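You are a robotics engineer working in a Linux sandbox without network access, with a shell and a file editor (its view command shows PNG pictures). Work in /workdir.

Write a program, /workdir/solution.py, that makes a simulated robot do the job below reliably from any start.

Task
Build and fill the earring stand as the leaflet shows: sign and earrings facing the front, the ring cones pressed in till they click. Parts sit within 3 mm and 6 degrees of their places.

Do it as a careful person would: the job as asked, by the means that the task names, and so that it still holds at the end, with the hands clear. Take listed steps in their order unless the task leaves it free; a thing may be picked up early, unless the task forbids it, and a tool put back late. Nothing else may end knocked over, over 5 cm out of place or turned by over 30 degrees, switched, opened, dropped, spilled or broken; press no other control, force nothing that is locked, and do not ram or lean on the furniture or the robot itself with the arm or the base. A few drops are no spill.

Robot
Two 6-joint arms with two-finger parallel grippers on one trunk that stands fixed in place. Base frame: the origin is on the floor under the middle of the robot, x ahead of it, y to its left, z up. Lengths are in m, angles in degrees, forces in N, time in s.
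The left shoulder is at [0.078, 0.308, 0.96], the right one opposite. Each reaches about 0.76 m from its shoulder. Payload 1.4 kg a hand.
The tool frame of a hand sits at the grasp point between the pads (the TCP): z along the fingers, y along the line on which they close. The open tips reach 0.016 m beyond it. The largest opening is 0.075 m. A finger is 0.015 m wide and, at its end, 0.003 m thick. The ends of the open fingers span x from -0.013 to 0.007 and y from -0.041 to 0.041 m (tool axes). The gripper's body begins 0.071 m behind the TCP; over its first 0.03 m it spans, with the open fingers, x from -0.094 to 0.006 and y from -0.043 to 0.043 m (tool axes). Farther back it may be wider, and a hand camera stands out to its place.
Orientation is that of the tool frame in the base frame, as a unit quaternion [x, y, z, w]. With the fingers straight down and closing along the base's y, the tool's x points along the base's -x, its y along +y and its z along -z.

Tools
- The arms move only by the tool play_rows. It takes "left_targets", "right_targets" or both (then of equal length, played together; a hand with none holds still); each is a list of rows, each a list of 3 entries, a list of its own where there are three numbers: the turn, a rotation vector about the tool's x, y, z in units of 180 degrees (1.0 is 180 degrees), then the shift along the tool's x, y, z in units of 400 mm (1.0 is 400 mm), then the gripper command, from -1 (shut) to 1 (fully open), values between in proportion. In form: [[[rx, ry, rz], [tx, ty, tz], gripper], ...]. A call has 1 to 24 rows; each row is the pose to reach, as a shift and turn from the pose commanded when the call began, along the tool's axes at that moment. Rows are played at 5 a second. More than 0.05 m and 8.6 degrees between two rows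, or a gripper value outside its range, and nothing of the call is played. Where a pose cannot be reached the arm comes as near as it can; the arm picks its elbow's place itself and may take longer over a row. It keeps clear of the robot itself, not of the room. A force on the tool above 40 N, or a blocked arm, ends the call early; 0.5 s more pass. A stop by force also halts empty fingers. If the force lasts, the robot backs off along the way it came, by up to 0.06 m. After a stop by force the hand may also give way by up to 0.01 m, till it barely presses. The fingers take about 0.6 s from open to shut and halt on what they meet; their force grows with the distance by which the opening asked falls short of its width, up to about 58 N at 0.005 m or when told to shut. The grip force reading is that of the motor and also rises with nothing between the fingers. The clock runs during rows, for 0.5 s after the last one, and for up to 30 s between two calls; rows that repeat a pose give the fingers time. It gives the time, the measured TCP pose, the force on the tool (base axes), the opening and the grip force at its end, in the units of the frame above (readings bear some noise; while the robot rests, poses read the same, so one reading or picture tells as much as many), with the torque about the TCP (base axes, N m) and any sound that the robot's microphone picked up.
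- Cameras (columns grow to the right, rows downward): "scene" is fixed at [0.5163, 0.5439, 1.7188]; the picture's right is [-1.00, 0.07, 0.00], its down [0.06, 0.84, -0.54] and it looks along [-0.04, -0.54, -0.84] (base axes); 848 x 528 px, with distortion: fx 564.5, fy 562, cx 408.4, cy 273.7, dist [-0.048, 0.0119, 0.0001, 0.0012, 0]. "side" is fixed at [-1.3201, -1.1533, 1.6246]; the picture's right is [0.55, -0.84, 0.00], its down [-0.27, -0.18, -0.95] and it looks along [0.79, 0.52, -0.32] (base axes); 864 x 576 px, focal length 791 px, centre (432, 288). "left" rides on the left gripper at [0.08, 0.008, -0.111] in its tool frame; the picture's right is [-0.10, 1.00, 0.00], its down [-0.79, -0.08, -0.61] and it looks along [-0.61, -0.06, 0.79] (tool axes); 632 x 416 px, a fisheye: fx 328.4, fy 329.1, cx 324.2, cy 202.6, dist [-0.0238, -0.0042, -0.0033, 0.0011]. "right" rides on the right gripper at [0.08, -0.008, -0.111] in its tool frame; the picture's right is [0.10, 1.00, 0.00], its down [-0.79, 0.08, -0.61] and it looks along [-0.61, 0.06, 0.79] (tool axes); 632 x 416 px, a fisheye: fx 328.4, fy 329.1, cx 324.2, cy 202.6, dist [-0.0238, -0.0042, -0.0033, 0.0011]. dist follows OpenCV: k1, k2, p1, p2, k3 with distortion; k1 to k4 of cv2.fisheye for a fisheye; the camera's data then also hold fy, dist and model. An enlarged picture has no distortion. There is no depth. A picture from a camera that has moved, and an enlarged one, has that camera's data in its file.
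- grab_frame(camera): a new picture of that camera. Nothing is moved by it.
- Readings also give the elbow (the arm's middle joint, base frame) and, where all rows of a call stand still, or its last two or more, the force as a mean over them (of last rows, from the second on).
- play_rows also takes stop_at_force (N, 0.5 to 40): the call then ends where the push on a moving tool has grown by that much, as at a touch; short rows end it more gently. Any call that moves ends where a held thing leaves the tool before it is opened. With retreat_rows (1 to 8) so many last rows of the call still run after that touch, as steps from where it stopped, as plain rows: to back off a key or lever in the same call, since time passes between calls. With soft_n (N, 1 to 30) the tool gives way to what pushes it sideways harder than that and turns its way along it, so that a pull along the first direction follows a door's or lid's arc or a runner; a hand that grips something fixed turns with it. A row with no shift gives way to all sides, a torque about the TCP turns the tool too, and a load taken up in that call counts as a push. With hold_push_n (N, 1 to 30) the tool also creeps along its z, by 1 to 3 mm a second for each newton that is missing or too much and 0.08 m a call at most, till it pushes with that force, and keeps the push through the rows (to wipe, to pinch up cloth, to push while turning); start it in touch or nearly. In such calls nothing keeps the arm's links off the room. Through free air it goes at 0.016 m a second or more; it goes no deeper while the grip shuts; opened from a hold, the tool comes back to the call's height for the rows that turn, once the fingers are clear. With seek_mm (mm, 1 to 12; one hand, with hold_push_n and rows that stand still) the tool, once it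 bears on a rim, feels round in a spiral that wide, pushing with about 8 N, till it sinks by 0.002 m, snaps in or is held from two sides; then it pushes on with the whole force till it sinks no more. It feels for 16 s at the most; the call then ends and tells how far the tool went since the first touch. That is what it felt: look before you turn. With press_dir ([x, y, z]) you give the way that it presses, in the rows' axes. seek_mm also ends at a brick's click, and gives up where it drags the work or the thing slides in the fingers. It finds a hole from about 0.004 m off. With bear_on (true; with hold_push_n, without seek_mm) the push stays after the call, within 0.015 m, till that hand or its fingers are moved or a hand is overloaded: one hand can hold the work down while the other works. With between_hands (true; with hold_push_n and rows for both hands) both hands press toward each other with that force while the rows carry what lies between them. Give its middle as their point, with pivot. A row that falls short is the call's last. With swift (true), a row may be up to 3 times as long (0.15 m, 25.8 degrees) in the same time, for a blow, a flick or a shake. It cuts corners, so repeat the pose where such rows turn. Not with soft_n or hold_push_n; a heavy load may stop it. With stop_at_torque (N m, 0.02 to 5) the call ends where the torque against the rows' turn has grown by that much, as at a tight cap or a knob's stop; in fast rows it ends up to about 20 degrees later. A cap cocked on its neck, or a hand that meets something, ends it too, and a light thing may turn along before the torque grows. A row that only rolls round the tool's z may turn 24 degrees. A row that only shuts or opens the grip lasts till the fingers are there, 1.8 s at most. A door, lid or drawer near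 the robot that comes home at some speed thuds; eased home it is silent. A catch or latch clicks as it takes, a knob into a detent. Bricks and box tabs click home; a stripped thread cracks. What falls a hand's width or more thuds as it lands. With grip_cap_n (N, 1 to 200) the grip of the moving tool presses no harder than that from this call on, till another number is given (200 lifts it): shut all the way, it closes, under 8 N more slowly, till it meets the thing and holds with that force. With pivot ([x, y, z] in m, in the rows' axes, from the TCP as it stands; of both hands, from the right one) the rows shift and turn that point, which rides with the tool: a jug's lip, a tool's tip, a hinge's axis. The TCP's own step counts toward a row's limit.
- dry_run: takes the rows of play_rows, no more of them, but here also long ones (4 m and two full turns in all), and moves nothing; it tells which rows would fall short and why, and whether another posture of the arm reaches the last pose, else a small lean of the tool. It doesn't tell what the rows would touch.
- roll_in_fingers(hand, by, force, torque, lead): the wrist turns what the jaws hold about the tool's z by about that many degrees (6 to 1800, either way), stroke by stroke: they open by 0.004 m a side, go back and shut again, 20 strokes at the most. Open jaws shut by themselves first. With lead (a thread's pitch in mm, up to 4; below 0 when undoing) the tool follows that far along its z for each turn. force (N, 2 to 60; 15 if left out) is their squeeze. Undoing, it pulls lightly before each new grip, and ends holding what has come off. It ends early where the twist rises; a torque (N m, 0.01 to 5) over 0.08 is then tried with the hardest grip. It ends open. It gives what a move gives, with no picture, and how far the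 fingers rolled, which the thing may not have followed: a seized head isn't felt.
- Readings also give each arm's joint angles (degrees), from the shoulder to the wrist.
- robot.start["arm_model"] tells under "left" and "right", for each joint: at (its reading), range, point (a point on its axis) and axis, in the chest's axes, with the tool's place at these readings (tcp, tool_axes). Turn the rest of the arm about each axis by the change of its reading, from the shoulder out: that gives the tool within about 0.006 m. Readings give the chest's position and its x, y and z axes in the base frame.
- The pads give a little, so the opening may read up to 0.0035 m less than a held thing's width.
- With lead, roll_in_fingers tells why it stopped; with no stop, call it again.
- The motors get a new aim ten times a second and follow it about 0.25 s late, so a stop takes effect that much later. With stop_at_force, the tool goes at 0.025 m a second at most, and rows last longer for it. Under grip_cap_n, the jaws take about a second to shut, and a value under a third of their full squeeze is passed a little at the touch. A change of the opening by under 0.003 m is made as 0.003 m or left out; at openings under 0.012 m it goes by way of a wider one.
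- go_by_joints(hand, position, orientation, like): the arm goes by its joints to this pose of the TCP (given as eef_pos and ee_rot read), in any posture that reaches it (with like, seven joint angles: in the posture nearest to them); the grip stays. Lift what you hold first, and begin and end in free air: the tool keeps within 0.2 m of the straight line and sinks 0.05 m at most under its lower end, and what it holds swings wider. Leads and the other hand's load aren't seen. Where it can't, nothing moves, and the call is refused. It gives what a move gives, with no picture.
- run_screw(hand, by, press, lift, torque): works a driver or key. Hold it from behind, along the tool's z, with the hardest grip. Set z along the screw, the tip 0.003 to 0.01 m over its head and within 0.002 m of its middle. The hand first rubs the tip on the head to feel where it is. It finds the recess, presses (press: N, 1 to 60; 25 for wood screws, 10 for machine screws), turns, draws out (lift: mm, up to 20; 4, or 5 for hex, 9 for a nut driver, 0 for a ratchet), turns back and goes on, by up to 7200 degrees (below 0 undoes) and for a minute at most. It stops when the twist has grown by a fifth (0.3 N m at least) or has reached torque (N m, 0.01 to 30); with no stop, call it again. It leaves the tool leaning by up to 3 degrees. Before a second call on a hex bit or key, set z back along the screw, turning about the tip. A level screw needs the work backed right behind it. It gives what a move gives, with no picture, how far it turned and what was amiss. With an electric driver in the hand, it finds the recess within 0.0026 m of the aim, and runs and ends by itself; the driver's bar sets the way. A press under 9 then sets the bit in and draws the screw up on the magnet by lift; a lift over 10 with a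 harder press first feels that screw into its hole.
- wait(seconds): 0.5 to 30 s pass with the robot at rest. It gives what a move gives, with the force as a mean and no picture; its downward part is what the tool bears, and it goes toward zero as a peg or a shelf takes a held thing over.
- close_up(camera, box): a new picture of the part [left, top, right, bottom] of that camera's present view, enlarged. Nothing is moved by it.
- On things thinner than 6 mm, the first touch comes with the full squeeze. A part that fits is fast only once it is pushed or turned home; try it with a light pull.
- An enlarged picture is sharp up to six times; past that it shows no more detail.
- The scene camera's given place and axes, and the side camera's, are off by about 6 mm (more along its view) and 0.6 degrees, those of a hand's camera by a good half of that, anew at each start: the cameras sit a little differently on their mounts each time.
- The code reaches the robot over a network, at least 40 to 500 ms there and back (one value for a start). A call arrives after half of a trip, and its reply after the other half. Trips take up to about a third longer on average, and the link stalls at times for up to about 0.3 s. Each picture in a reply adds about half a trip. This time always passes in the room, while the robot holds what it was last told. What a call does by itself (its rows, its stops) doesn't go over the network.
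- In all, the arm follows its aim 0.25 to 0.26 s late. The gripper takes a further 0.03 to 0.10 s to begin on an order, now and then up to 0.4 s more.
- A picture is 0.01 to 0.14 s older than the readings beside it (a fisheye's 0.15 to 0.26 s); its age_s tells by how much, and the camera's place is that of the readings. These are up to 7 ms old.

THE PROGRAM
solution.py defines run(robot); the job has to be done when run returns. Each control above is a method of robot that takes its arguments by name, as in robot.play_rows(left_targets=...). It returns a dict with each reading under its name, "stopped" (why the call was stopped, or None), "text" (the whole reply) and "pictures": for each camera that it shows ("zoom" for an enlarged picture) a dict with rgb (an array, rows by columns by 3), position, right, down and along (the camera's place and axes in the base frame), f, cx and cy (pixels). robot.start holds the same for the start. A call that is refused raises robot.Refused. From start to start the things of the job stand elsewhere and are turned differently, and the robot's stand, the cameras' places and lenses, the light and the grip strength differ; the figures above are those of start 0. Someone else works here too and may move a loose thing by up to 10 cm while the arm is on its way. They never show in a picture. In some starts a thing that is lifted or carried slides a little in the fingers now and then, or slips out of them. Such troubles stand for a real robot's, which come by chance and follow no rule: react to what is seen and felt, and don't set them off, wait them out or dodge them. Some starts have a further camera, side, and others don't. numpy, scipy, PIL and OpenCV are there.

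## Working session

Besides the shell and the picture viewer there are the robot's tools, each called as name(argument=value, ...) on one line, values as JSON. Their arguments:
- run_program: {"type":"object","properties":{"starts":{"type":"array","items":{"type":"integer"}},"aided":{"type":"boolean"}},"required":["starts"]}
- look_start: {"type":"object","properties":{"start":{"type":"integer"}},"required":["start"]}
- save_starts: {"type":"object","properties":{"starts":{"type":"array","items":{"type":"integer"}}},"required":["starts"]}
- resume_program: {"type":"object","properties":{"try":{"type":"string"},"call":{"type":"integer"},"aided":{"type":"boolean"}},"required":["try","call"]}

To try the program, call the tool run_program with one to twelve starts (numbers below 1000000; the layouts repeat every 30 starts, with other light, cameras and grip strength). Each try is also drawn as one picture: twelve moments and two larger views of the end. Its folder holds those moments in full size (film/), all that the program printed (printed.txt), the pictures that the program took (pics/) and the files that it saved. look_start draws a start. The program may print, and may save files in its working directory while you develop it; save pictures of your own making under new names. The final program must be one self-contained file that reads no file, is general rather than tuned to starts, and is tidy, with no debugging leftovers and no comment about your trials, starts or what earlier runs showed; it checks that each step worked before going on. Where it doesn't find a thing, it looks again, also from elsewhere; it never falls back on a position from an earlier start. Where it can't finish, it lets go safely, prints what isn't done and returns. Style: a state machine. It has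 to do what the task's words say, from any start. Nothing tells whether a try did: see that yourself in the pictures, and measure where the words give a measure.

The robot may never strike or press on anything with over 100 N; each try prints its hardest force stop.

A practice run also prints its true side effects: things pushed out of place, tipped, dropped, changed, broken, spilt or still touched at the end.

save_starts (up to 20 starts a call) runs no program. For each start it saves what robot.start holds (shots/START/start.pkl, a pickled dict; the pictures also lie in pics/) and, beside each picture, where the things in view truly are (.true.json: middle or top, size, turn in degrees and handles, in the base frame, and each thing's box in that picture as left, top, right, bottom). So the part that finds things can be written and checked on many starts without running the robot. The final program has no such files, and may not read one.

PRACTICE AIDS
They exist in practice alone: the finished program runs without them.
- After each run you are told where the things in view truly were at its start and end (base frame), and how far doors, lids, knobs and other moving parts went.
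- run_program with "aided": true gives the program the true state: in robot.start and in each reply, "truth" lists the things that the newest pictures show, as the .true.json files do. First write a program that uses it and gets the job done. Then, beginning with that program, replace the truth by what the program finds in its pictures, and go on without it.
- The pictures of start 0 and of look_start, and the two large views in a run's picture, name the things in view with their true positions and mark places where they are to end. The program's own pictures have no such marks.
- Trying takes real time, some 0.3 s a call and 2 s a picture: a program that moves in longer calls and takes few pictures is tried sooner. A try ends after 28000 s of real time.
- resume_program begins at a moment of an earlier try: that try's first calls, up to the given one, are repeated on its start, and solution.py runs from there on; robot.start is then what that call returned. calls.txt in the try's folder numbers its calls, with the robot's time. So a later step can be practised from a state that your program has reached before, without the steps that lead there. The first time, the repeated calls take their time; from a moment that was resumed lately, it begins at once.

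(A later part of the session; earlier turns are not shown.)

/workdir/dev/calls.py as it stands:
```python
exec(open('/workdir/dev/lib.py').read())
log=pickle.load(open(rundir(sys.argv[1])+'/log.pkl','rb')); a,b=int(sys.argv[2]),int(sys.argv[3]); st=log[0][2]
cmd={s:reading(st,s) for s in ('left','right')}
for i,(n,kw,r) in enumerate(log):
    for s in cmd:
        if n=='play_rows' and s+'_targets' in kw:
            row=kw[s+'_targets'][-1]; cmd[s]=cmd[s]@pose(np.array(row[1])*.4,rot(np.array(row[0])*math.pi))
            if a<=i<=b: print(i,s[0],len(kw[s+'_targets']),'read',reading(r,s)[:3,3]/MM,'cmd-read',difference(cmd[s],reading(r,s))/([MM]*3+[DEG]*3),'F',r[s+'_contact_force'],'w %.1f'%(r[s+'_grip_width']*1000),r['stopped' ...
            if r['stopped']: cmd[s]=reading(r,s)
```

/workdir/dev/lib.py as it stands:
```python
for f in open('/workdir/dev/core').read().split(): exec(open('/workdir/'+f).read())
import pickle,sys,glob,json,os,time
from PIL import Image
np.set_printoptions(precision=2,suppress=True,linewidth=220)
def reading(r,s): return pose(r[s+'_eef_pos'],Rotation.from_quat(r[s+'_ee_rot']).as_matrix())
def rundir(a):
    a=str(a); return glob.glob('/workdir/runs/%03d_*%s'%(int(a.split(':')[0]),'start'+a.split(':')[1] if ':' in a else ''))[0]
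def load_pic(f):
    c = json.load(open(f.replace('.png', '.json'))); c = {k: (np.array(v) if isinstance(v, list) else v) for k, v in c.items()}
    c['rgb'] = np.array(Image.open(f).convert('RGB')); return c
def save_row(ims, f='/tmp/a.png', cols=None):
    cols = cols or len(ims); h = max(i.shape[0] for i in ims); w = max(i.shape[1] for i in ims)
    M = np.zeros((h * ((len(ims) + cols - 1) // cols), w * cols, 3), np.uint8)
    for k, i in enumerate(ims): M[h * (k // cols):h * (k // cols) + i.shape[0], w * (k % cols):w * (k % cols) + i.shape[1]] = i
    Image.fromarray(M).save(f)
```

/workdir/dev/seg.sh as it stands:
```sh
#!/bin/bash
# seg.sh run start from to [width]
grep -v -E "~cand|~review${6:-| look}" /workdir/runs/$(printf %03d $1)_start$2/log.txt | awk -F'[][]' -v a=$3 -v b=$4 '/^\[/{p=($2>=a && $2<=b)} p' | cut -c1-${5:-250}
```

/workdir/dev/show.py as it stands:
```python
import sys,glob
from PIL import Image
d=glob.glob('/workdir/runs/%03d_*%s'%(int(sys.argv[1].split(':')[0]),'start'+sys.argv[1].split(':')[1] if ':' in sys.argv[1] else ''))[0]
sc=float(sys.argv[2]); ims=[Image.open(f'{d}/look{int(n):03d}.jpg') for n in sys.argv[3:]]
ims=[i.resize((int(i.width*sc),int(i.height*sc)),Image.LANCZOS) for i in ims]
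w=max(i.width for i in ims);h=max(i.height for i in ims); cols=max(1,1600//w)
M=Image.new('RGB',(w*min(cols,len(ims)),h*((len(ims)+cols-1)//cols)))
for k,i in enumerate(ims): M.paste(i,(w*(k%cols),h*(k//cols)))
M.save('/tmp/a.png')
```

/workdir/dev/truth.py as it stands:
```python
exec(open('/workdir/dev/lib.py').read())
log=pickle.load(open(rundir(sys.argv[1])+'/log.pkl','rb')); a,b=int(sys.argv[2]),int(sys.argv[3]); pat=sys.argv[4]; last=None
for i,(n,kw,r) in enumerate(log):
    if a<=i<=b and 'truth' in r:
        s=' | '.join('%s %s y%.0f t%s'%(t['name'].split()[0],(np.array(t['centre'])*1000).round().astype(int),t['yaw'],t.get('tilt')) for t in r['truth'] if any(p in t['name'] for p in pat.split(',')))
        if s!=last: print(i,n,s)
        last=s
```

run_program(starts=[132,133,134,135,136,137,138,139,140,142,146,147], aided=true)

```text
start 132: the program ran to its end; ended at 1610 s after 868 calls; force stops 0; side effects: none; picture: runs/031_start132/film.png
truly, at the start (base frame, m): stepped cheek middle [0.538, 0.19, 0.843], turned -90.0 degrees; stepped cheek middle [0.538, 0.245, 0.843], turned -90.0 degrees; slotted card rail middle [0.369, 0.24, 0.763], turned -134.0 degrees; slotted card rail middle [0.375, 0.0, 0.763], turned -90.0 degrees; slotted card rail middle [0.385, -0.265, 0.763], turned -90.0 degrees; earring sign middle [0.525, 0.355, 0.777], turned 0.0 degrees; red earring card middle [0.472, -0.339, 0.783], turned -90.0 degrees; blue earring card middle [0.472, -0.267, 0.783], turned -90.0 degrees; green earring card middle [0.472, -0.195, 0.783], turned -90.0 degrees; green earring card middle [0.527, -0.195, 0.783], turned -90.0 degrees; red earring card middle [0.527, -0.339, 0.783], turned -90.0 degrees;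 blue earring card middle [0.527, -0.267, 0.783], turned -90.0 degrees; blue earring card middle [0.582, -0.267, 0.783], turned -90.0 degrees; green earring card middle [0.582, -0.195, 0.783], turned -90.0 degrees; red earring card middle [0.582, -0.339, 0.783], turned -90.0 degrees; ring cone middle [0.505, 0.3, 0.787], turned -90.0 degrees
truly, at the end (base frame, m): stepped cheek middle [0.444, -0.083, 0.847], turned -90.0 degrees; stepped cheek middle [0.443, 0.113, 0.847], turned -90.0 degrees; slotted card rail middle [0.391, 0.014, 0.794], turned 90.0 degrees; slotted card rail middle [0.467, 0.015, 0.85], turned -90.0 degrees; slotted card rail middle [0.429, 0.015, 0.822], turned -90.0 degrees; earring sign middle [0.499, 0.016, 0.928], turned -90.0 degrees; red earring card middle [0.463, -0.047, 0.878], turned -90.0 degrees; blue earring card middle [0.463, 0.076, 0.878], turned -90.0 degrees; green earring card middle [0.463, 0.014, 0.878], turned -90.0 degrees; green earring card middle [0.425, 0.076, 0.85], turned -90.0 degrees; red earring card middle [0.425, 0.014, 0.85], turned -90.0 degrees; blue earring card middle [0.425, -0.047, 0.85], turned -90.0 degrees; blue earring card middle [0.387, 0.014, 0.822], turned -90.0 degrees; green earring card middle [0.387, -0.048, 0.822], turned -90.0 degrees; red earring card middle [0.387, 0.076, 0.822], turned -90.0 degrees; ring cone middle [0.351, -0.07, 0.792], turned -90.0 degrees
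The earring stand is built and filled.

start 133: the program ran to its end; ended at 1366 s after 836 calls; force stops 0; side effects: none; picture: runs/031_start133/film.png
truly, at the start (base frame, m): stepped cheek middle [0.538, 0.24, 0.843], turned -90.0 degrees; stepped cheek middle [0.538, 0.295, 0.843], turned -90.0 degrees; slotted card rail middle [0.35, 0.318, 0.763], turned 110.0 degrees; slotted card rail middle [0.375, 0.05, 0.763], turned -90.0 degrees; slotted card rail middle [0.385, -0.215, 0.763], turned -90.0 degrees; earring sign middle [0.525, 0.405, 0.777], turned 0.0 degrees; red earring card middle [0.472, -0.289, 0.783], turned -90.0 degrees; blue earring card middle [0.472, -0.217, 0.783], turned -90.0 degrees; green earring card middle [0.472, -0.145, 0.783], turned -90.0 degrees; green earring card middle [0.527, -0.145, 0.783], turned -90.0 degrees; red earring card middle [0.527, -0.289, 0.783], turned -90.0 degrees; blue earring card middle [0.527, -0.217, 0.783], turned -90.0 degrees; blue earring card middle [0.582, -0.217, 0.783], turned -90.0 degrees; green earring card middle [0.582, -0.145, 0.783], turned -90.0 degrees; red earring card middle [0.582, -0.289, 0.783], turned -90.0 degrees; ring cone middle [0.505, 0.35, 0.787], turned -90.0 degrees
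truly, at the end (base frame, m): stepped cheek middle [0.445, -0.06, 0.847], turned -90.0 degrees; stepped cheek middle [0.445, 0.136, 0.847], turned -90.0 degrees; slotted card rail middle [0.392, 0.038, 0.794], turned 90.0 degrees; slotted card rail middle [0.468, 0.038, 0.85], turned -90.0 degrees; slotted card rail middle [0.43, 0.038, 0.822], turned -90.0 degrees; earring sign middle [0.501, 0.038, 0.928], turned -90.0 degrees; red earring card middle [0.465, -0.023, 0.878], turned -90.0 degrees; blue earring card middle [0.464, 0.1, 0.878], turned -90.0 degrees; green earring card middle [0.464, 0.037, 0.878], turned -90.0 degrees; green earring card middle [0.426, 0.099, 0.85], turned -90.0 degrees; red earring card middle [0.426, 0.037, 0.85], turned -90.0 degrees; blue earring card middle [0.427, -0.025, 0.85], turned -90.0 degrees; blue earring card middle [0.388, 0.037, 0.822], turned -90.0 degrees; green earring card middle [0.39, -0.025, 0.822], turned -90.0 degrees; red earring card middle [0.388, 0.099, 0.822], turned -90.0 degrees; ring cone middle [0.352, -0.047, 0.792], turned -91.0 degrees
The earring stand is built and filled.

start 134: the program ran to its end; ended at 1487 s after 887 calls; force stops 0; side effects: none; picture: runs/031_start134/film.png
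truly, at the start (base frame, m): stepped cheek middle [0.538, 0.29, 0.843], turned -90.0 degrees; stepped cheek middle [0.538, 0.345, 0.843], turned -90.0 degrees; slotted card rail middle [0.332, 0.4, 0.763], turned -95.0 degrees; slotted card rail middle [0.359, 0.113, 0.763], turned 104.0 degrees; slotted card rail middle [0.379, -0.193, 0.763], turned 85.0 degrees; earring sign middle [0.525, 0.455, 0.777], turned 0.0 degrees; red earring card middle [0.472, -0.239, 0.783], turned -90.0 degrees; blue earring card middle [0.472, -0.167, 0.783], turned -90.0 degrees; green earring card middle [0.472, -0.095, 0.783], turned -90.0 degrees; green earring card middle [0.527, -0.095, 0.783], turned -90.0 degrees; red earring card middle [0.527, -0.239, 0.783], turned -90.0 degrees; blue earring card middle [0.527, -0.167, 0.783], turned -90.0 degrees; blue earring card middle [0.582, -0.167, 0.783], turned -90.0 degrees; green earring card middle [0.582, -0.095, 0.783], turned -90.0 degrees; red earring card middle [0.582, -0.239, 0.783], turned -90.0 degrees; ring cone middle [0.505, 0.4, 0.787], turned -90.0 degrees
truly, at the end (base frame, m): stepped cheek middle [0.439, -0.012, 0.847], turned -90.0 degrees; stepped cheek middle [0.439, 0.184, 0.847], turned -90.0 degrees; slotted card rail middle [0.386, 0.086, 0.794], turned 90.0 degrees; slotted card rail middle [0.462, 0.086, 0.85], turned -90.0 degrees; slotted card rail middle [0.425, 0.086, 0.822], turned 90.0 degrees; earring sign middle [0.496, 0.086, 0.928], turned -90.0 degrees; red earring card middle [0.458, 0.024, 0.878], turned -90.0 degrees; blue earring card middle [0.459, 0.147, 0.878], turned -90.0 degrees; green earring card middle [0.458, 0.085, 0.878], turned -90.0 degrees; green earring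 card middle [0.421, 0.149, 0.85], turned -90.0 degrees; red earring card middle [0.421, 0.086, 0.85], turned -90.0 degrees; blue earring card middle [0.422, 0.024, 0.85], turned -90.0 degrees; blue earring card middle [0.383, 0.085, 0.822], turned -90.0 degrees; green earring card middle [0.383, 0.023, 0.822], turned -90.0 degrees; red earring card middle [0.373, -0.262, 0.755], turned -89.0 degrees; ring cone middle [0.505, 0.4, 0.787], turned -90.0 degrees
fit_in: the card has slid in the fingers
fit_in: the card has slid in the fingers
hand_over: the card sits badly in the hand
hand_over: the card sits badly in the hand
hand_over: the card sits badly in the hand
hand_over: the card sits badly in the hand
Not done: red card of the bottom row, right ring cone, left ring cone.

start 135: the program ran to its end; ended at 1812 s after 972 calls; force stops 0; side effects: none; picture: runs/031_start135/film.png
truly, at the start (base frame, m): stepped cheek middle [0.538, 0.24, 0.843], turned -90.0 degrees; stepped cheek middle [0.538, 0.295, 0.843], turned -90.0 degrees; slotted card rail middle [0.37, 0.315, 0.763], turned -90.0 degrees; slotted card rail middle [0.375, 0.05, 0.763], turned -90.0 degrees; slotted card rail middle [0.426, -0.364, 0.762], turned 95.0 degrees; earring sign middle [0.525, 0.405, 0.777], turned 0.0 degrees; red earring card middle [0.472, -0.289, 0.783], turned -90.0 degrees; blue earring card middle [0.472, -0.217, 0.783], turned -90.0 degrees; green earring card middle [0.472, -0.145, 0.783], turned -90.0 degrees; green earring card middle [0.527, -0.145, 0.783], turned -90.0 degrees; red earring card middle [0.527, -0.289, 0.783], turned -90.0 degrees; blue earring card middle [0.527, -0.217, 0.783], turned -90.0 degrees; blue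 earring card middle [0.582, -0.217, 0.783], turned -90.0 degrees; green earring card middle [0.582, -0.145, 0.783], turned -90.0 degrees; red earring card middle [0.582, -0.289, 0.783], turned -90.0 degrees; ring cone middle [0.505, 0.35, 0.787], turned -90.0 degrees
truly, at the end (base frame, m): stepped cheek middle [0.442, -0.064, 0.847], turned -90.0 degrees; stepped cheek middle [0.442, 0.132, 0.847], turned -90.0 degrees; slotted card rail middle [0.427, 0.034, 0.822], turned -90.0 degrees; slotted card rail middle [0.464, 0.034, 0.85], turned -90.0 degrees; slotted card rail middle [0.389, 0.034, 0.794], turned 90.0 degrees; earring sign middle [0.498, 0.034, 0.928], turned -90.0 degrees; red earring card middle [0.46, -0.028, 0.878], turned -90.0 degrees; blue earring card middle [0.461, 0.096, 0.878], turned -90.0 degrees; green earring card middle [0.461, 0.034, 0.878], turned -90.0 degrees; green earring card middle [0.423, 0.095, 0.85], turned -90.0 degrees; red earring card middle [0.423, 0.034, 0.85], turned -90.0 degrees; blue earring card middle [0.423, -0.028, 0.85], turned -90.0 degrees; blue earring card middle [0.385, 0.034, 0.822], turned -90.0 degrees; green earring card middle [0.385, -0.028, 0.822], turned -90.0 degrees; red earring card middle [0.385, 0.096, 0.822], turned -90.0 degrees; ring cone middle [0.42, 0.431, 0.763], turned -119.0 degrees
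fit_in: the ring cone has slid in the fingers
hand_over: the ring cone sits badly in the hand
hand_over: the ring cone sits badly in the hand
hand_over: the ring cone sits badly in the hand
hand_over: the ring cone sits badly in the hand
hand_over: the ring cone sits badly in the hand
Not done: right ring cone, left ring cone.

start 136: the program ran to its end; ended at 1441 s after 882 calls; force stops 0; side effects: none; picture: runs/031_start136/film.png
truly, at the start (base frame, m): stepped cheek middle [0.538, 0.14, 0.843], turned -90.0 degrees; stepped cheek middle [0.538, 0.195, 0.843], turned -90.0 degrees; slotted card rail middle [0.37, 0.215, 0.763], turned -90.0 degrees; slotted card rail middle [0.375, -0.05, 0.763], turned -90.0 degrees; slotted card rail middle [0.42, -0.376, 0.763], turned -78.0 degrees; earring sign middle [0.525, 0.305, 0.777], turned 0.0 degrees; red earring card middle [0.472, -0.389, 0.783], turned -90.0 degrees; blue earring card middle [0.472, -0.317, 0.783], turned -90.0 degrees; green earring card middle [0.472, -0.245, 0.783], turned -90.0 degrees; green earring card middle [0.527, -0.245, 0.783], turned -90.0 degrees; red earring card middle [0.527, -0.389, 0.783], turned -90.0 degrees; blue earring card middle [0.527, -0.317, 0.783], turned -90.0 degrees; blue earring card middle [0.582, -0.317, 0.783], turned -90.0 degrees; green earring card middle [0.582, -0.245, 0.783], turned -90.0 degrees; red earring card middle [0.582, -0.389, 0.783], turned -90.0 degrees; ring cone middle [0.505, 0.25, 0.787], turned -90.0 degrees
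truly, at the end (base frame, m): stepped cheek middle [0.454, -0.116, 0.847], turned -89.0 degrees; stepped cheek middle [0.451, 0.08, 0.847], turned -89.0 degrees; slotted card rail middle [0.438, -0.018, 0.822], turned -89.0 degrees; slotted card rail middle [0.476, -0.017, 0.85], turned -89.0 degrees; slotted card rail middle [0.4, -0.019, 0.794], turned -89.0 degrees; earring sign middle [0.508, -0.017, 0.928], turned -89.0 degrees; red earring card middle [0.473, -0.08, 0.878], turned -89.0 degrees; blue earring card middle [0.471, 0.045, 0.878], turned -89.0 degrees; green earring card middle [0.472, -0.018, 0.878], turned -89.0 degrees; green earring card middle [0.433, 0.043, 0.85], turned -89.0 degrees; red earring card middle [0.434, -0.019, 0.85], turned -89.0 degrees; blue earring card middle [0.435, -0.081, 0.85], turned -89.0 degrees; blue earring card middle [0.396, -0.02, 0.822], turned -89.0 degrees; green earring card middle [0.397, -0.082, 0.822], turned -89.0 degrees; red earring card middle [0.395, 0.042, 0.822], turned -89.0 degrees; ring cone middle [0.36, -0.104, 0.792], turned -88.0 degrees
The earring stand is built and filled.

start 137: the program ran to its end; ended at 1386 s after 869 calls; force stops 0; side effects: none; picture: runs/031_start137/film.png
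truly, at the start (base frame, m): stepped cheek middle [0.538, 0.19, 0.843], turned -90.0 degrees; stepped cheek middle [0.538, 0.245, 0.843], turned -90.0 degrees; slotted card rail middle [0.326, 0.102, 0.763], turned -92.0 degrees; slotted card rail middle [0.375, 0.0, 0.763], turned -90.0 degrees; slotted card rail middle [0.385, -0.265, 0.763], turned -90.0 degrees; earring sign middle [0.525, 0.355, 0.777], turned 0.0 degrees; red earring card middle [0.472, -0.339, 0.783], turned -90.0 degrees; blue earring card middle [0.472, -0.267, 0.783], turned -90.0 degrees; green earring card middle [0.472, -0.195, 0.783], turned -90.0 degrees; green earring card middle [0.527, -0.195, 0.783], turned -90.0 degrees; red earring card middle [0.527, -0.339, 0.783], turned -90.0 degrees; blue earring card middle [0.527, -0.267, 0.783], turned -90.0 degrees; blue earring card middle [0.582, -0.267, 0.783], turned -90.0 degrees; green earring card middle [0.582, -0.195, 0.783], turned -90.0 degrees; red earring card middle [0.582, -0.339, 0.783], turned -90.0 degrees; ring cone middle [0.505, 0.3, 0.787], turned -90.0 degrees
truly, at the end (base frame, m): stepped cheek middle [0.449, -0.088, 0.847], turned -90.0 degrees; stepped cheek middle [0.449, 0.108, 0.847], turned -90.0 degrees; slotted card rail middle [0.434, 0.01, 0.822], turned 90.0 degrees; slotted card rail middle [0.472, 0.01, 0.85], turned -90.0 degrees; slotted card rail middle [0.396, 0.01, 0.794], turned -90.0 degrees; earring sign middle [0.505, 0.011, 0.928], turned -90.0 degrees; red earring card middle [0.468, -0.052, 0.878], turned -90.0 degrees; blue earring card middle [0.468, 0.072, 0.878], turned -90.0 degrees; green earring card middle [0.468, 0.01, 0.878], turned -90.0 degrees; green earring card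 middle [0.43, 0.072, 0.85], turned -90.0 degrees; red earring card middle [0.43, 0.01, 0.85], turned -90.0 degrees; blue earring card middle [0.43, -0.052, 0.85], turned -90.0 degrees; blue earring card middle [0.392, 0.009, 0.822], turned -90.0 degrees; green earring card middle [0.392, -0.053, 0.822], turned -90.0 degrees; red earring card middle [0.392, 0.071, 0.822], turned -90.0 degrees; ring cone middle [0.355, -0.075, 0.792], turned -90.0 degrees
The earring stand is built and filled.

start 138: the program ran to its end; ended at 1609 s after 872 calls; force stops 0; side effects: none; picture: runs/031_start138/film.png
truly, at the start (base frame, m): stepped cheek middle [0.488, 0.14, 0.843], turned -90.0 degrees; stepped cheek middle [0.488, 0.195, 0.843], turned -90.0 degrees; slotted card rail middle [0.32, 0.215, 0.763], turned -90.0 degrees; slotted card rail middle [0.302, -0.109, 0.763], turned 85.0 degrees; slotted card rail middle [0.482, -0.484, 0.748], turned -9.0 degrees; earring sign middle [0.475, 0.305, 0.777], turned 0.0 degrees; red earring card middle [0.422, -0.389, 0.783], turned -90.0 degrees; blue earring card middle [0.422, -0.317, 0.783], turned -90.0 degrees; green earring card middle [0.422, -0.245, 0.783], turned -90.0 degrees; green earring card middle [0.477, -0.245, 0.783], turned -90.0 degrees; red earring card middle [0.477, -0.389, 0.783], turned -90.0 degrees; blue earring card middle [0.477, -0.317, 0.783], turned -90.0 degrees; blue earring card middle [0.532, -0.317, 0.783], turned -90.0 degrees; green earring card middle [0.532, -0.245, 0.783], turned -90.0 degrees; red earring card middle [0.532, -0.389, 0.783], turned -90.0 degrees; ring cone middle [0.455, 0.25, 0.787], turned -90.0 degrees
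truly, at the end (base frame, m): stepped cheek middle [0.454, -0.114, 0.847], turned -89.0 degrees; stepped cheek middle [0.451, 0.082, 0.847], turned -89.0 degrees; slotted card rail middle [0.438, -0.017, 0.822], turned -89.0 degrees; slotted card rail middle [0.476, -0.016, 0.85], turned -89.0 degrees; slotted card rail middle [0.4, -0.018, 0.794], turned 91.0 degrees; earring sign middle [0.508, -0.015, 0.928], turned -89.0 degrees; red earring card middle [0.473, -0.078, 0.878], turned -89.0 degrees; blue earring card middle [0.471, 0.047, 0.878], turned -89.0 degrees; green earring card middle [0.472, -0.016, 0.878], turned -89.0 degrees; green earring card middle [0.433, 0.045, 0.85], turned -89.0 degrees; red earring card middle [0.434, -0.017, 0.85], turned -89.0 degrees; blue earring card middle [0.435, -0.079, 0.85], turned -89.0 degrees; blue earring card middle [0.396, -0.018, 0.822], turned -89.0 degrees; green earring card middle [0.397, -0.08, 0.822], turned -89.0 degrees; red earring card middle [0.395, 0.044, 0.822], turned -89.0 degrees; ring cone middle [0.36, -0.102, 0.792], turned -88.0 degrees
The earring stand is built and filled.

start 139: the program ran to its end; ended at 1563 s after 882 calls; force stops 0; side effects: none; picture: runs/031_start139/film.png
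truly, at the start (base frame, m): stepped cheek middle [0.538, 0.29, 0.843], turned -90.0 degrees; stepped cheek middle [0.538, 0.345, 0.843], turned -90.0 degrees; slotted card rail middle [0.327, 0.34, 0.763], turned -83.0 degrees; slotted card rail middle [0.375, 0.1, 0.763], turned -90.0 degrees; slotted card rail middle [0.407, -0.224, 0.763], turned -72.0 degrees; earring sign middle [0.525, 0.455, 0.777], turned 0.0 degrees; red earring card middle [0.472, -0.239, 0.783], turned -90.0 degrees; blue earring card middle [0.472, -0.167, 0.783], turned -90.0 degrees; green earring card middle [0.472, -0.095, 0.783], turned -90.0 degrees; green earring card middle [0.527, -0.095, 0.783], turned -90.0 degrees; red earring card middle [0.527, -0.239, 0.783], turned -90.0 degrees; blue earring card middle [0.527, -0.167, 0.783], turned -90.0 degrees; blue earring card middle [0.582, -0.167, 0.783], turned -90.0 degrees; green earring card middle [0.582, -0.095, 0.783], turned -90.0 degrees; red earring card middle [0.582, -0.239, 0.783], turned -90.0 degrees; ring cone middle [0.505, 0.4, 0.787], turned -90.0 degrees
truly, at the end (base frame, m): stepped cheek middle [0.442, -0.011, 0.847], turned -90.0 degrees; stepped cheek middle [0.443, 0.185, 0.847], turned -90.0 degrees; slotted card rail middle [0.39, 0.087, 0.794], turned -90.0 degrees; slotted card rail middle [0.466, 0.087, 0.85], turned -90.0 degrees; slotted card rail middle [0.427, 0.087, 0.822], turned -90.0 degrees; earring sign middle [0.498, 0.087, 0.928], turned -90.0 degrees; red earring card middle [0.462, 0.025, 0.878], turned -90.0 degrees; blue earring card middle [0.462, 0.149, 0.878], turned -90.0 degrees; green earring card middle [0.462, 0.086, 0.878], turned -90.0 degrees; green earring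 card middle [0.424, 0.15, 0.85], turned -90.0 degrees; red earring card middle [0.423, 0.087, 0.85], turned -90.0 degrees; blue earring card middle [0.423, 0.025, 0.85], turned -90.0 degrees; blue earring card middle [0.386, 0.086, 0.822], turned -90.0 degrees; green earring card middle [0.387, 0.024, 0.822], turned -90.0 degrees; red earring card middle [0.386, 0.149, 0.822], turned -90.0 degrees; ring cone middle [0.349, 0.002, 0.792], turned -90.0 degrees
The earring stand is built and filled.

start 140: the program ran to its end; ended at 1497 s after 874 calls; force stops 0; side effects: none; picture: runs/031_start140/film.png
truly, at the start (base frame, m): stepped cheek middle [0.538, 0.09, 0.843], turned -90.0 degrees; stepped cheek middle [0.538, 0.145, 0.843], turned -90.0 degrees; slotted card rail middle [0.37, 0.165, 0.763], turned -90.0 degrees; slotted card rail middle [0.354, -0.15, 0.763], turned -118.0 degrees; slotted card rail middle [0.43, -0.502, 0.763], turned 98.0 degrees; earring sign middle [0.525, 0.255, 0.777], turned 0.0 degrees; red earring card middle [0.472, -0.439, 0.783], turned -90.0 degrees; blue earring card middle [0.472, -0.367, 0.783], turned -90.0 degrees; green earring card middle [0.472, -0.295, 0.783], turned -90.0 degrees; green earring card middle [0.527, -0.295, 0.783], turned -90.0 degrees; red earring card middle [0.527, -0.439, 0.783], turned -90.0 degrees; blue earring card middle [0.527, -0.367, 0.783], turned -90.0 degrees; blue earring card middle [0.582, -0.367, 0.783], turned -90.0 degrees; green earring card middle [0.582, -0.295, 0.783], turned -90.0 degrees; red earring card middle [0.582, -0.439, 0.783], turned -90.0 degrees; ring cone middle [0.505, 0.2, 0.787], turned -90.0 degrees
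truly, at the end (base frame, m): stepped cheek middle [0.442, -0.166, 0.847], turned -90.0 degrees; stepped cheek middle [0.442, 0.03, 0.847], turned -90.0 degrees; slotted card rail middle [0.465, -0.068, 0.85], turned -90.0 degrees; slotted card rail middle [0.427, -0.068, 0.822], turned 90.0 degrees; slotted card rail middle [0.389, -0.068, 0.794], turned -90.0 degrees; earring sign middle [0.498, -0.067, 0.928], turned -90.0 degrees; red earring card middle [0.462, -0.13, 0.878], turned -90.0 degrees; blue earring card middle [0.461, -0.006, 0.878], turned -90.0 degrees; green earring card middle [0.462, -0.069, 0.878], turned -90.0 degrees; green earring card middle [0.423, -0.007, 0.85], turned -90.0 degrees; red earring card middle [0.424, -0.069, 0.85], turned -90.0 degrees; blue earring card middle [0.424, -0.131, 0.85], turned -90.0 degrees; blue earring card middle [0.386, -0.069, 0.822], turned -90.0 degrees; green earring card middle [0.386, -0.131, 0.822], turned -90.0 degrees; red earring card middle [0.385, -0.007, 0.822], turned -90.0 degrees; ring cone middle [0.349, -0.153, 0.792], turned -90.0 degrees
The earring stand is built and filled.

start 142: the program ran to its end; ended at 1512 s after 872 calls; force stops 0; side effects: none; picture: runs/031_start142/film.png
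truly, at the start (base frame, m): stepped cheek middle [0.538, 0.09, 0.843], turned -90.0 degrees; stepped cheek middle [0.538, 0.145, 0.843], turned -90.0 degrees; slotted card rail middle [0.342, 0.157, 0.763], turned 93.0 degrees; slotted card rail middle [0.375, -0.1, 0.763], turned -90.0 degrees; slotted card rail middle [0.385, -0.365, 0.763], turned -90.0 degrees; earring sign middle [0.525, 0.255, 0.777], turned 0.0 degrees; red earring card middle [0.472, -0.439, 0.783], turned -90.0 degrees; blue earring card middle [0.472, -0.367, 0.783], turned -90.0 degrees; green earring card middle [0.472, -0.295, 0.783], turned -90.0 degrees; green earring card middle [0.527, -0.295, 0.783], turned -90.0 degrees; red earring card middle [0.527, -0.439, 0.783], turned -90.0 degrees; blue earring card middle [0.527, -0.367, 0.783], turned -90.0 degrees; blue earring card middle [0.582, -0.367, 0.783], turned -90.0 degrees; green earring card middle [0.582, -0.295, 0.783], turned -90.0 degrees; red earring card middle [0.582, -0.439, 0.783], turned -90.0 degrees; ring cone middle [0.505, 0.2, 0.787], turned -90.0 degrees
truly, at the end (base frame, m): stepped cheek middle [0.443, -0.167, 0.847], turned -90.0 degrees; stepped cheek middle [0.442, 0.029, 0.847], turned -90.0 degrees; slotted card rail middle [0.39, -0.07, 0.794], turned 90.0 degrees; slotted card rail middle [0.465, -0.069, 0.85], turned 90.0 degrees; slotted card rail middle [0.428, -0.07, 0.822], turned -90.0 degrees; earring sign middle [0.498, -0.069, 0.928], turned -90.0 degrees; red earring card middle [0.461, -0.131, 0.878], turned -90.0 degrees; blue earring card middle [0.461, -0.007, 0.878], turned -90.0 degrees; green earring card middle [0.461, -0.07, 0.878], turned -90.0 degrees; green earring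 card middle [0.424, -0.008, 0.85], turned -90.0 degrees; red earring card middle [0.424, -0.07, 0.85], turned -90.0 degrees; blue earring card middle [0.424, -0.132, 0.85], turned -90.0 degrees; blue earring card middle [0.386, -0.071, 0.822], turned -90.0 degrees; green earring card middle [0.386, -0.132, 0.822], turned -90.0 degrees; red earring card middle [0.386, -0.009, 0.822], turned -90.0 degrees; ring cone middle [0.349, -0.155, 0.792], turned -89.0 degrees
fetch: the left arm fell short: out of reach
The earring stand is built and filled.

start 146: the program ran to its end; ended at 606 s after 319 calls; force stops 0; side effects: none; picture: runs/031_start146/film.png
truly, at the start (base frame, m): stepped cheek middle [0.538, 0.24, 0.843], turned -90.0 degrees; stepped cheek middle [0.538, 0.295, 0.843], turned -90.0 degrees; slotted card rail middle [0.369, 0.388, 0.763], turned 92.0 degrees; slotted card rail middle [0.375, 0.05, 0.763], turned -90.0 degrees; slotted card rail middle [0.385, -0.215, 0.763], turned -90.0 degrees; earring sign middle [0.525, 0.405, 0.777], turned 0.0 degrees; red earring card middle [0.472, -0.289, 0.783], turned -90.0 degrees; blue earring card middle [0.472, -0.217, 0.783], turned -90.0 degrees; green earring card middle [0.472, -0.145, 0.783], turned -90.0 degrees; green earring card middle [0.527, -0.145, 0.783], turned -90.0 degrees; red earring card middle [0.527, -0.289, 0.783], turned -90.0 degrees; blue earring card middle [0.527, -0.217, 0.783], turned -90.0 degrees; blue earring card middle [0.582, -0.217, 0.783], turned -90.0 degrees; green earring card middle [0.582, -0.145, 0.783], turned -90.0 degrees; red earring card middle [0.582, -0.289, 0.783], turned -90.0 degrees; ring cone middle [0.505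, 0.35, 0.787], turned -90.0 degrees
truly, at the end (base frame, m): stepped cheek middle [0.45, -0.059, 0.847], turned -90.0 degrees; stepped cheek middle [0.439, 0.27, 0.771], turned -170.0 degrees; slotted card rail middle [0.369, 0.388, 0.763], turned 92.0 degrees; slotted card rail middle [0.43, -0.374, 0.751], turned -180.0 degrees; slotted card rail middle [0.427, -0.427, 0.751], turned -180.0 degrees; earring sign middle [0.525, 0.405, 0.777], turned 0.0 degrees; red earring card middle [0.472, -0.289, 0.783], turned -90.0 degrees; blue earring card middle [0.472, -0.217, 0.783], turned -90.0 degrees; green earring card middle [0.472, -0.145, 0.783], turned -90.0 degrees; green earring card middle [0.527, -0.145, 0.783], turned -90.0 degrees; red earring card middle [0.527, -0.289, 0.783], turned -90.0 degrees; blue earring card middle [0.527, -0.217, 0.783], turned -90.0 degrees; blue earring card middle [0.582, -0.217, 0.783], turned -90.0 degrees; green earring card middle [0.582, -0.145, 0.783], turned -90.0 degrees; red earring card middle [0.582, -0.289, 0.783], turned -90.0 degrees; ring cone middle [0.505, 0.35, 0.787], turned -89.0 degrees
fetch: the cheek has slid in the fingers
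fit_in: the left hand does not get to its place
fit_in: the left hand does not get to its place
fit_in: the left hand does not get to its place
fit_in: the left hand does not get to its place
fit_in: the left hand does not get to its place
Not done: left cheek, top rail, middle rail, bottom rail, sign, red card of the top row, green card of the top row, blue card of the top row, blue card of the middle row, red card of the middle row, green card of the middle row, green card of the bottom row, blue card of the bottom row, red card of the bottom row, right ring cone, left ring cone.

start 147: the program ran to its end; ended at 1604 s after 925 calls; force stops 0; side effects: none; picture: runs/031_start147/film.png
truly, at the start (base frame, m): stepped cheek middle [0.488, 0.14, 0.843], turned -90.0 degrees; stepped cheek middle [0.488, 0.195, 0.843], turned -90.0 degrees; slotted card rail middle [0.32, 0.215, 0.763], turned -90.0 degrees; slotted card rail middle [0.312, -0.066, 0.763], turned 106.0 degrees; slotted card rail middle [0.394, -0.464, 0.751], turned -178.0 degrees; earring sign middle [0.475, 0.305, 0.777], turned 0.0 degrees; red earring card middle [0.422, -0.389, 0.783], turned -90.0 degrees; blue earring card middle [0.422, -0.317, 0.783], turned -90.0 degrees; green earring card middle [0.422, -0.245, 0.783], turned -90.0 degrees; green earring card middle [0.477, -0.245, 0.783], turned -90.0 degrees; red earring card middle [0.477, -0.389, 0.783], turned -90.0 degrees; blue earring card middle [0.477, -0.317, 0.783], turned -90.0 degrees; blue earring card middle [0.532, -0.317, 0.783], turned -90.0 degrees; green earring card middle [0.532, -0.245, 0.783], turned -90.0 degrees; red earring card middle [0.532, -0.389, 0.783], turned -90.0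 degrees; ring cone middle [0.455, 0.25, 0.787], turned -90.0 degrees
truly, at the end (base frame, m): stepped cheek middle [0.432, -0.116, 0.847], turned -89.0 degrees; stepped cheek middle [0.429, 0.08, 0.847], turned -89.0 degrees; slotted card rail middle [0.416, -0.018, 0.822], turned -89.0 degrees; slotted card rail middle [0.453, -0.018, 0.85], turned 91.0 degrees; slotted card rail middle [0.378, -0.019, 0.794], turned -89.0 degrees; earring sign middle [0.487, -0.017, 0.928], turned -89.0 degrees; red earring card middle [0.451, -0.08, 0.878], turned -89.0 degrees; blue earring card middle [0.449, 0.044, 0.878], turned -89.0 degrees; green earring card middle [0.45, -0.018, 0.878], turned -89.0 degrees; green earring card middle [0.411, 0.043, 0.85], turned -89.0 degrees; red earring card middle [0.412, -0.019, 0.85], turned -89.0 degrees; blue earring card middle [0.413, -0.081, 0.85], turned -89.0 degrees; blue earring card middle [0.374, -0.02, 0.822], turned -89.0 degrees; green earring card middle [0.375, -0.081, 0.822], turned -89.0 degrees; red earring card middle [0.373, 0.042, 0.822], turned -89.0 degrees; ring cone middle [0.338, -0.104, 0.792], turned -89.0 degrees
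fetch: the card has slid in the fingers
The earring stand is built and filled.
```

```bash
cd /workdir; for s in 134 135 146; do echo "== $s"; n=$(grep -m1 -n "TROUBLE" runs/031_start$s/log.txt | sed -E 's/^[0-9]+:\[([0-9]+)\].*/\1/'); dev/seg.sh 31 $s $((n-32)) $((n+32)) 175 | grep -v -E "sits|berth" | sed -E 's/ +/ /g; s/\[ /[/g; s/\[0. 0. 0.\]//g'; done
```

```text
== 134
[715] [-3.2 0.7 11.4] [-2.7 0.5 11.5] [0.6 0.2 10.1] [0.9 -0.2 7. ] [0.8 0. 0.8] [1. -0.1 0.7]
 pressed [0.7 -0.3 0.3] [-0.1 -0.2 0.7]
[720] ===== fit_in card right [0.77 0. -0.64] [390.5 141.6 793.5] [-4. 0. 41.]
[727] hover [1.8 -0.1 0.9] [0.1 0.1 0.4]
[729] grip 43.4 [0.4 -1.1 -0.9] [0. -0. 0.5]
[731] lifted [1.5 -0.2 9.8] [0.2 -0.5 0.2]
[740] ~hand 54.09 [1. 0. 12.] [-0. -3. 0.] 0.54/119 ev 16
[740] TROUBLE the card has slid in the fingers  
[746] hover [-1.2 -1.5 0.3] [-0.2 1. 0.3]
[749] hover [0.1 -0.9 -2.6] [-0.1 0.5 0.2]
[754] [-3.5 -0.1 10.9] [-1.7 -0.9 11.2] [-0.9 -1.2 11. ] [4.5 -0.7 10.4]
 pressed MISSED [4.5 -0.7 10.4] 
[754] FAILED  
[761] hover [-0.7 0.9 2.4] [0.1 0.5 -0. ]
[766] [-3.5 0.6 10.6] [-2.4 -0.1 10.5] [-0.4 -0.7 10.4] [4.7 -1.8 8.9]
 pressed MISSED [4.7 -1.8 8.9] 
[766] FAILED  
== 135
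[835] hover [-0.4 0.3 -0.1] [0.3 0.5 0.4]
[846] [-5.2 1. 10.3] [-4.5 1.5 10.3] [-3.5 1.4 10.4] [2.1 3.6 10.4] [1.3 1.4 10.2] [0.9 0.4 9.7]
 pressed [3.7 -2. 10.9] [-1. -0.3 -0.7]
[846] FAILED  
[853] hover [0.6 0.1 0. ] [-0. 0.5 -0.1]
[866] ~hand 21.51 [-1. 1. 25.] [18. 11. -0.] 0.59/51 ev 11
[866] TROUBLE the ring cone has slid in the fingers  
== 146
[144] [-7.4 -0.3 7.2] [-6.8 0.5 6.4] [-6.5 1.4 6.2] [-6.1 1.9 6.1] [-5.9 1.6 5.9] [-4.3 0.4 7. ] [0.7 1.2 3.4] [1.1 1.7 3.4] [0.9 0.7 0.7] [-0.1 0.3 -0. ]
 pressed [1.9 0.1 -0.6] [0.1 -0.9 -0.1]
[149] ===== fit_in cheek left [0.67 0. -0.74] [372.6 136.7 771.3] [64. 0. 36.]
[156] hover [2.3 1.8 0.9] [0.1 -0.4 0.2]
[159] hover [0.1 -0.7 1.2] [-0.1 0. -0. ]
[161] grip 5.5 [-1.4 -1.1 -0.6] [0. 0.1 -0.2]
[163] lifted [5.9 1.1 15.5] [0. -1.6 0.1]
[168] ~hand 29.98 [74. -1. 79.] [1. 13. 0.] 0.35/190 ev -10
[168] TROUBLE the cheek has slid in the fingers  
[173] ~hand 29.19 [84. 1. 52.] [-1. 14. 0.] 0.54/228 ev 28
[178] ~hand 36.53 [76. 1. 64.] [-1. 6. 0.] 0.55/228 ev 32
[178] hover [10.6 -6.8 15.3] [-1.2 -2.7 -0.4]
[178] TROUBLE the left hand does not get to its place  
[195] ~hand 34.41 [75. 1. 51.] [-1. 9. -0.] 0.52/228 ev 25
[200] ~hand 39.21 [83. 1. 53.] [-1. 14. 0.] 0.56/228 ev 34
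[200] hover [7.2 -8.1 14.4] [-1.1 -1.8 -0.2]
[200] TROUBLE the left hand does not get to its place  
```

```bash
cd /workdir; dev/seg.sh 31 146 160 205 200 "xxx" 2>/dev/null | head -0; awk -F'[][]' '/^\[/{p=($2>=160 && $2<=200)} p' runs/031_start146/log.txt | grep -v "~review" | cut -c1-190; python dev/truth.py 31:146 160 180 cheek
```

```text
[161]    grip 5.5 [-1.4 -1.1 -0.6] [ 0.   0.1 -0.2]
[163]    lifted [ 5.9  1.1 15.5] [ 0.  -1.6  0.1]
[168]      look037 l 0.62/748 cam 0.6 0.2 cheek 0.46/268 moved 2.9 5.3 1.7s
[168]       ~hand  29.98 [74. -1. 79.] [ 1. 13.  0.] 0.35/190 ev -10
[168]    TROUBLE the cheek has slid in the fingers [0. 0. 0.] [0. 0. 0.]
[173]      look038 l 0.67/831 cam 1.3 0.6 cheek 0.54/228 moved 0.0 0.1 base 0.79/275 moved 0.4 0.2 cheek 0.79/105 moved 0.5 0.2 1.1s
[173]       ~hand  29.19 [84.  1. 52.] [-1. 14.  0.] 0.54/228 ev 28
[178]      look039 l 0.70/809 cam 2.7 0.4 cheek 0.55/228 moved 0.1 0.0 base 0.80/290 moved 0.3 0.1 cheek 0.78/90 moved 0.1 0.2 1.2s
[178]       ~hand  36.53 [76.  1. 64.] [-1.  6.  0.] 0.55/228 ev 32
[178]    hover [10.6 -6.8 15.3] [-1.2 -2.7 -0.4]
[178]    TROUBLE the left hand does not get to its place [0. 0. 0.] [0. 0. 0.]
[183]      look040 r 0.67/730 cam 1.3 0.2  0.1s
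[185]      look041 r 0.66/558 cam 1.2 0.2  0.1s
[188]      look042 l 0.68/814 cam 1.0 0.1  0.1s
[190]      look043 l 0.68/548 cam 0.2 0.2  0.1s
[195]      look044 l 0.68/806 cam 0.8 0.2 cheek 0.52/228 moved 0.1 0.1 base 0.83/256 moved 0.2 0.1 cheek 0.79/101 moved 0.2 0.2 1.0s
[195]       ~hand  34.41 [75.  1. 51.] [-1.  9. -0.] 0.52/228 ev 25
[200]      look045 l 0.71/816 cam 1.5 0.1 cheek 0.56/228 moved 0.1 0.0 base 0.82/295 moved 0.3 0.3 cheek 0.79/91 moved 0.2 0.2 1.1s
[200]       ~hand  39.21 [83.  1. 53.] [-1. 14.  0.] 0.56/228 ev 34
[200]    hover [ 7.2 -8.1 14.4] [-1.1 -1.8 -0.2]
[200]    TROUBLE the left hand does not get to its place [0. 0. 0.] [0. 0. 0.]
160 play_rows stepped [450 -59 847] y-90 t0 | stepped [538 295 843] y-90 t0
162 play_rows stepped [450 -59 847] y-90 t0 | stepped [538 295 844] y-90 t0
163 play_rows stepped [450 -59 847] y-90 t0 | stepped [539 295 847] y-90 t1
164 play_rows stepped [450 -59 847] y-90 t0 | stepped [539 295 858] y-90 t1
169 play_rows stepped [450 -59 847] y-90 t0 | stepped [438 138 891] y-89 t9
174 play_rows stepped [450 -59 847] y-90 t0 | stepped [447 132 869] y-88 t13
180 play_rows stepped [450 -59 847] y-90 t0 | stepped [448 132 869] y-88 t13
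```

```bash
cd /workdir; python dev/show.py 31:146 0.62 37 38 39 45; python dev/calls.py 31:146 160 179 | cut -c1-200
```

```text
160 l 11 read [530.5 294.3 811.3] cmd-read [-0.74  0.8  -3.4   0.13  0.06 -0.11] F [-2.8, -0.4, 1.5] w 24.3  
161 l 4 read [530.9 293.  810.9] cmd-read [-1.14  2.1  -3.    0.09  0.16  0.  ] F [-0.6, 0.8, 0.8] w 5.5  
162 l 3 read [531.8 293.1 812.5] cmd-read [ 7.71  0.62  7.64 -0.02 -2.21 -0.05] F [2.9, -0.7, -3.1] w 5.5  
163 l 6 read [535.5 294.2 828.3] cmd-read [ 3.9  -0.33  7.73  0.05 -1.11 -0.26] F [-0.4, -0.7, -2.7] w 5.5  
164 l 4 read [535.1 293.2 838.7] cmd-read [ 4.23  0.75  9.23 -0.1  -1.38 -0.22] F [0.5, 0.6, -1.3] w 5.5  
169 l 11 read [436.8 131.5 875. ] cmd-read [ 1.25  0.42  4.7  -0.59 -1.26  0.17] F [1.9, 0.0, -0.7] w 5.5  
174 l 19 read [445.8 125.6 851.3] cmd-read [ -7.3    6.04 -15.38   1.45   2.53  -0.05] F [-0.7, -0.7, 5.2] w 5.5  
179 l 3 read [447.2 126.  852.2] cmd-read [-0.47 -0.4  -0.14 -0.3  -0.13 -0.09] F [0.7, -1.0, 2.1] w 5.5  
```

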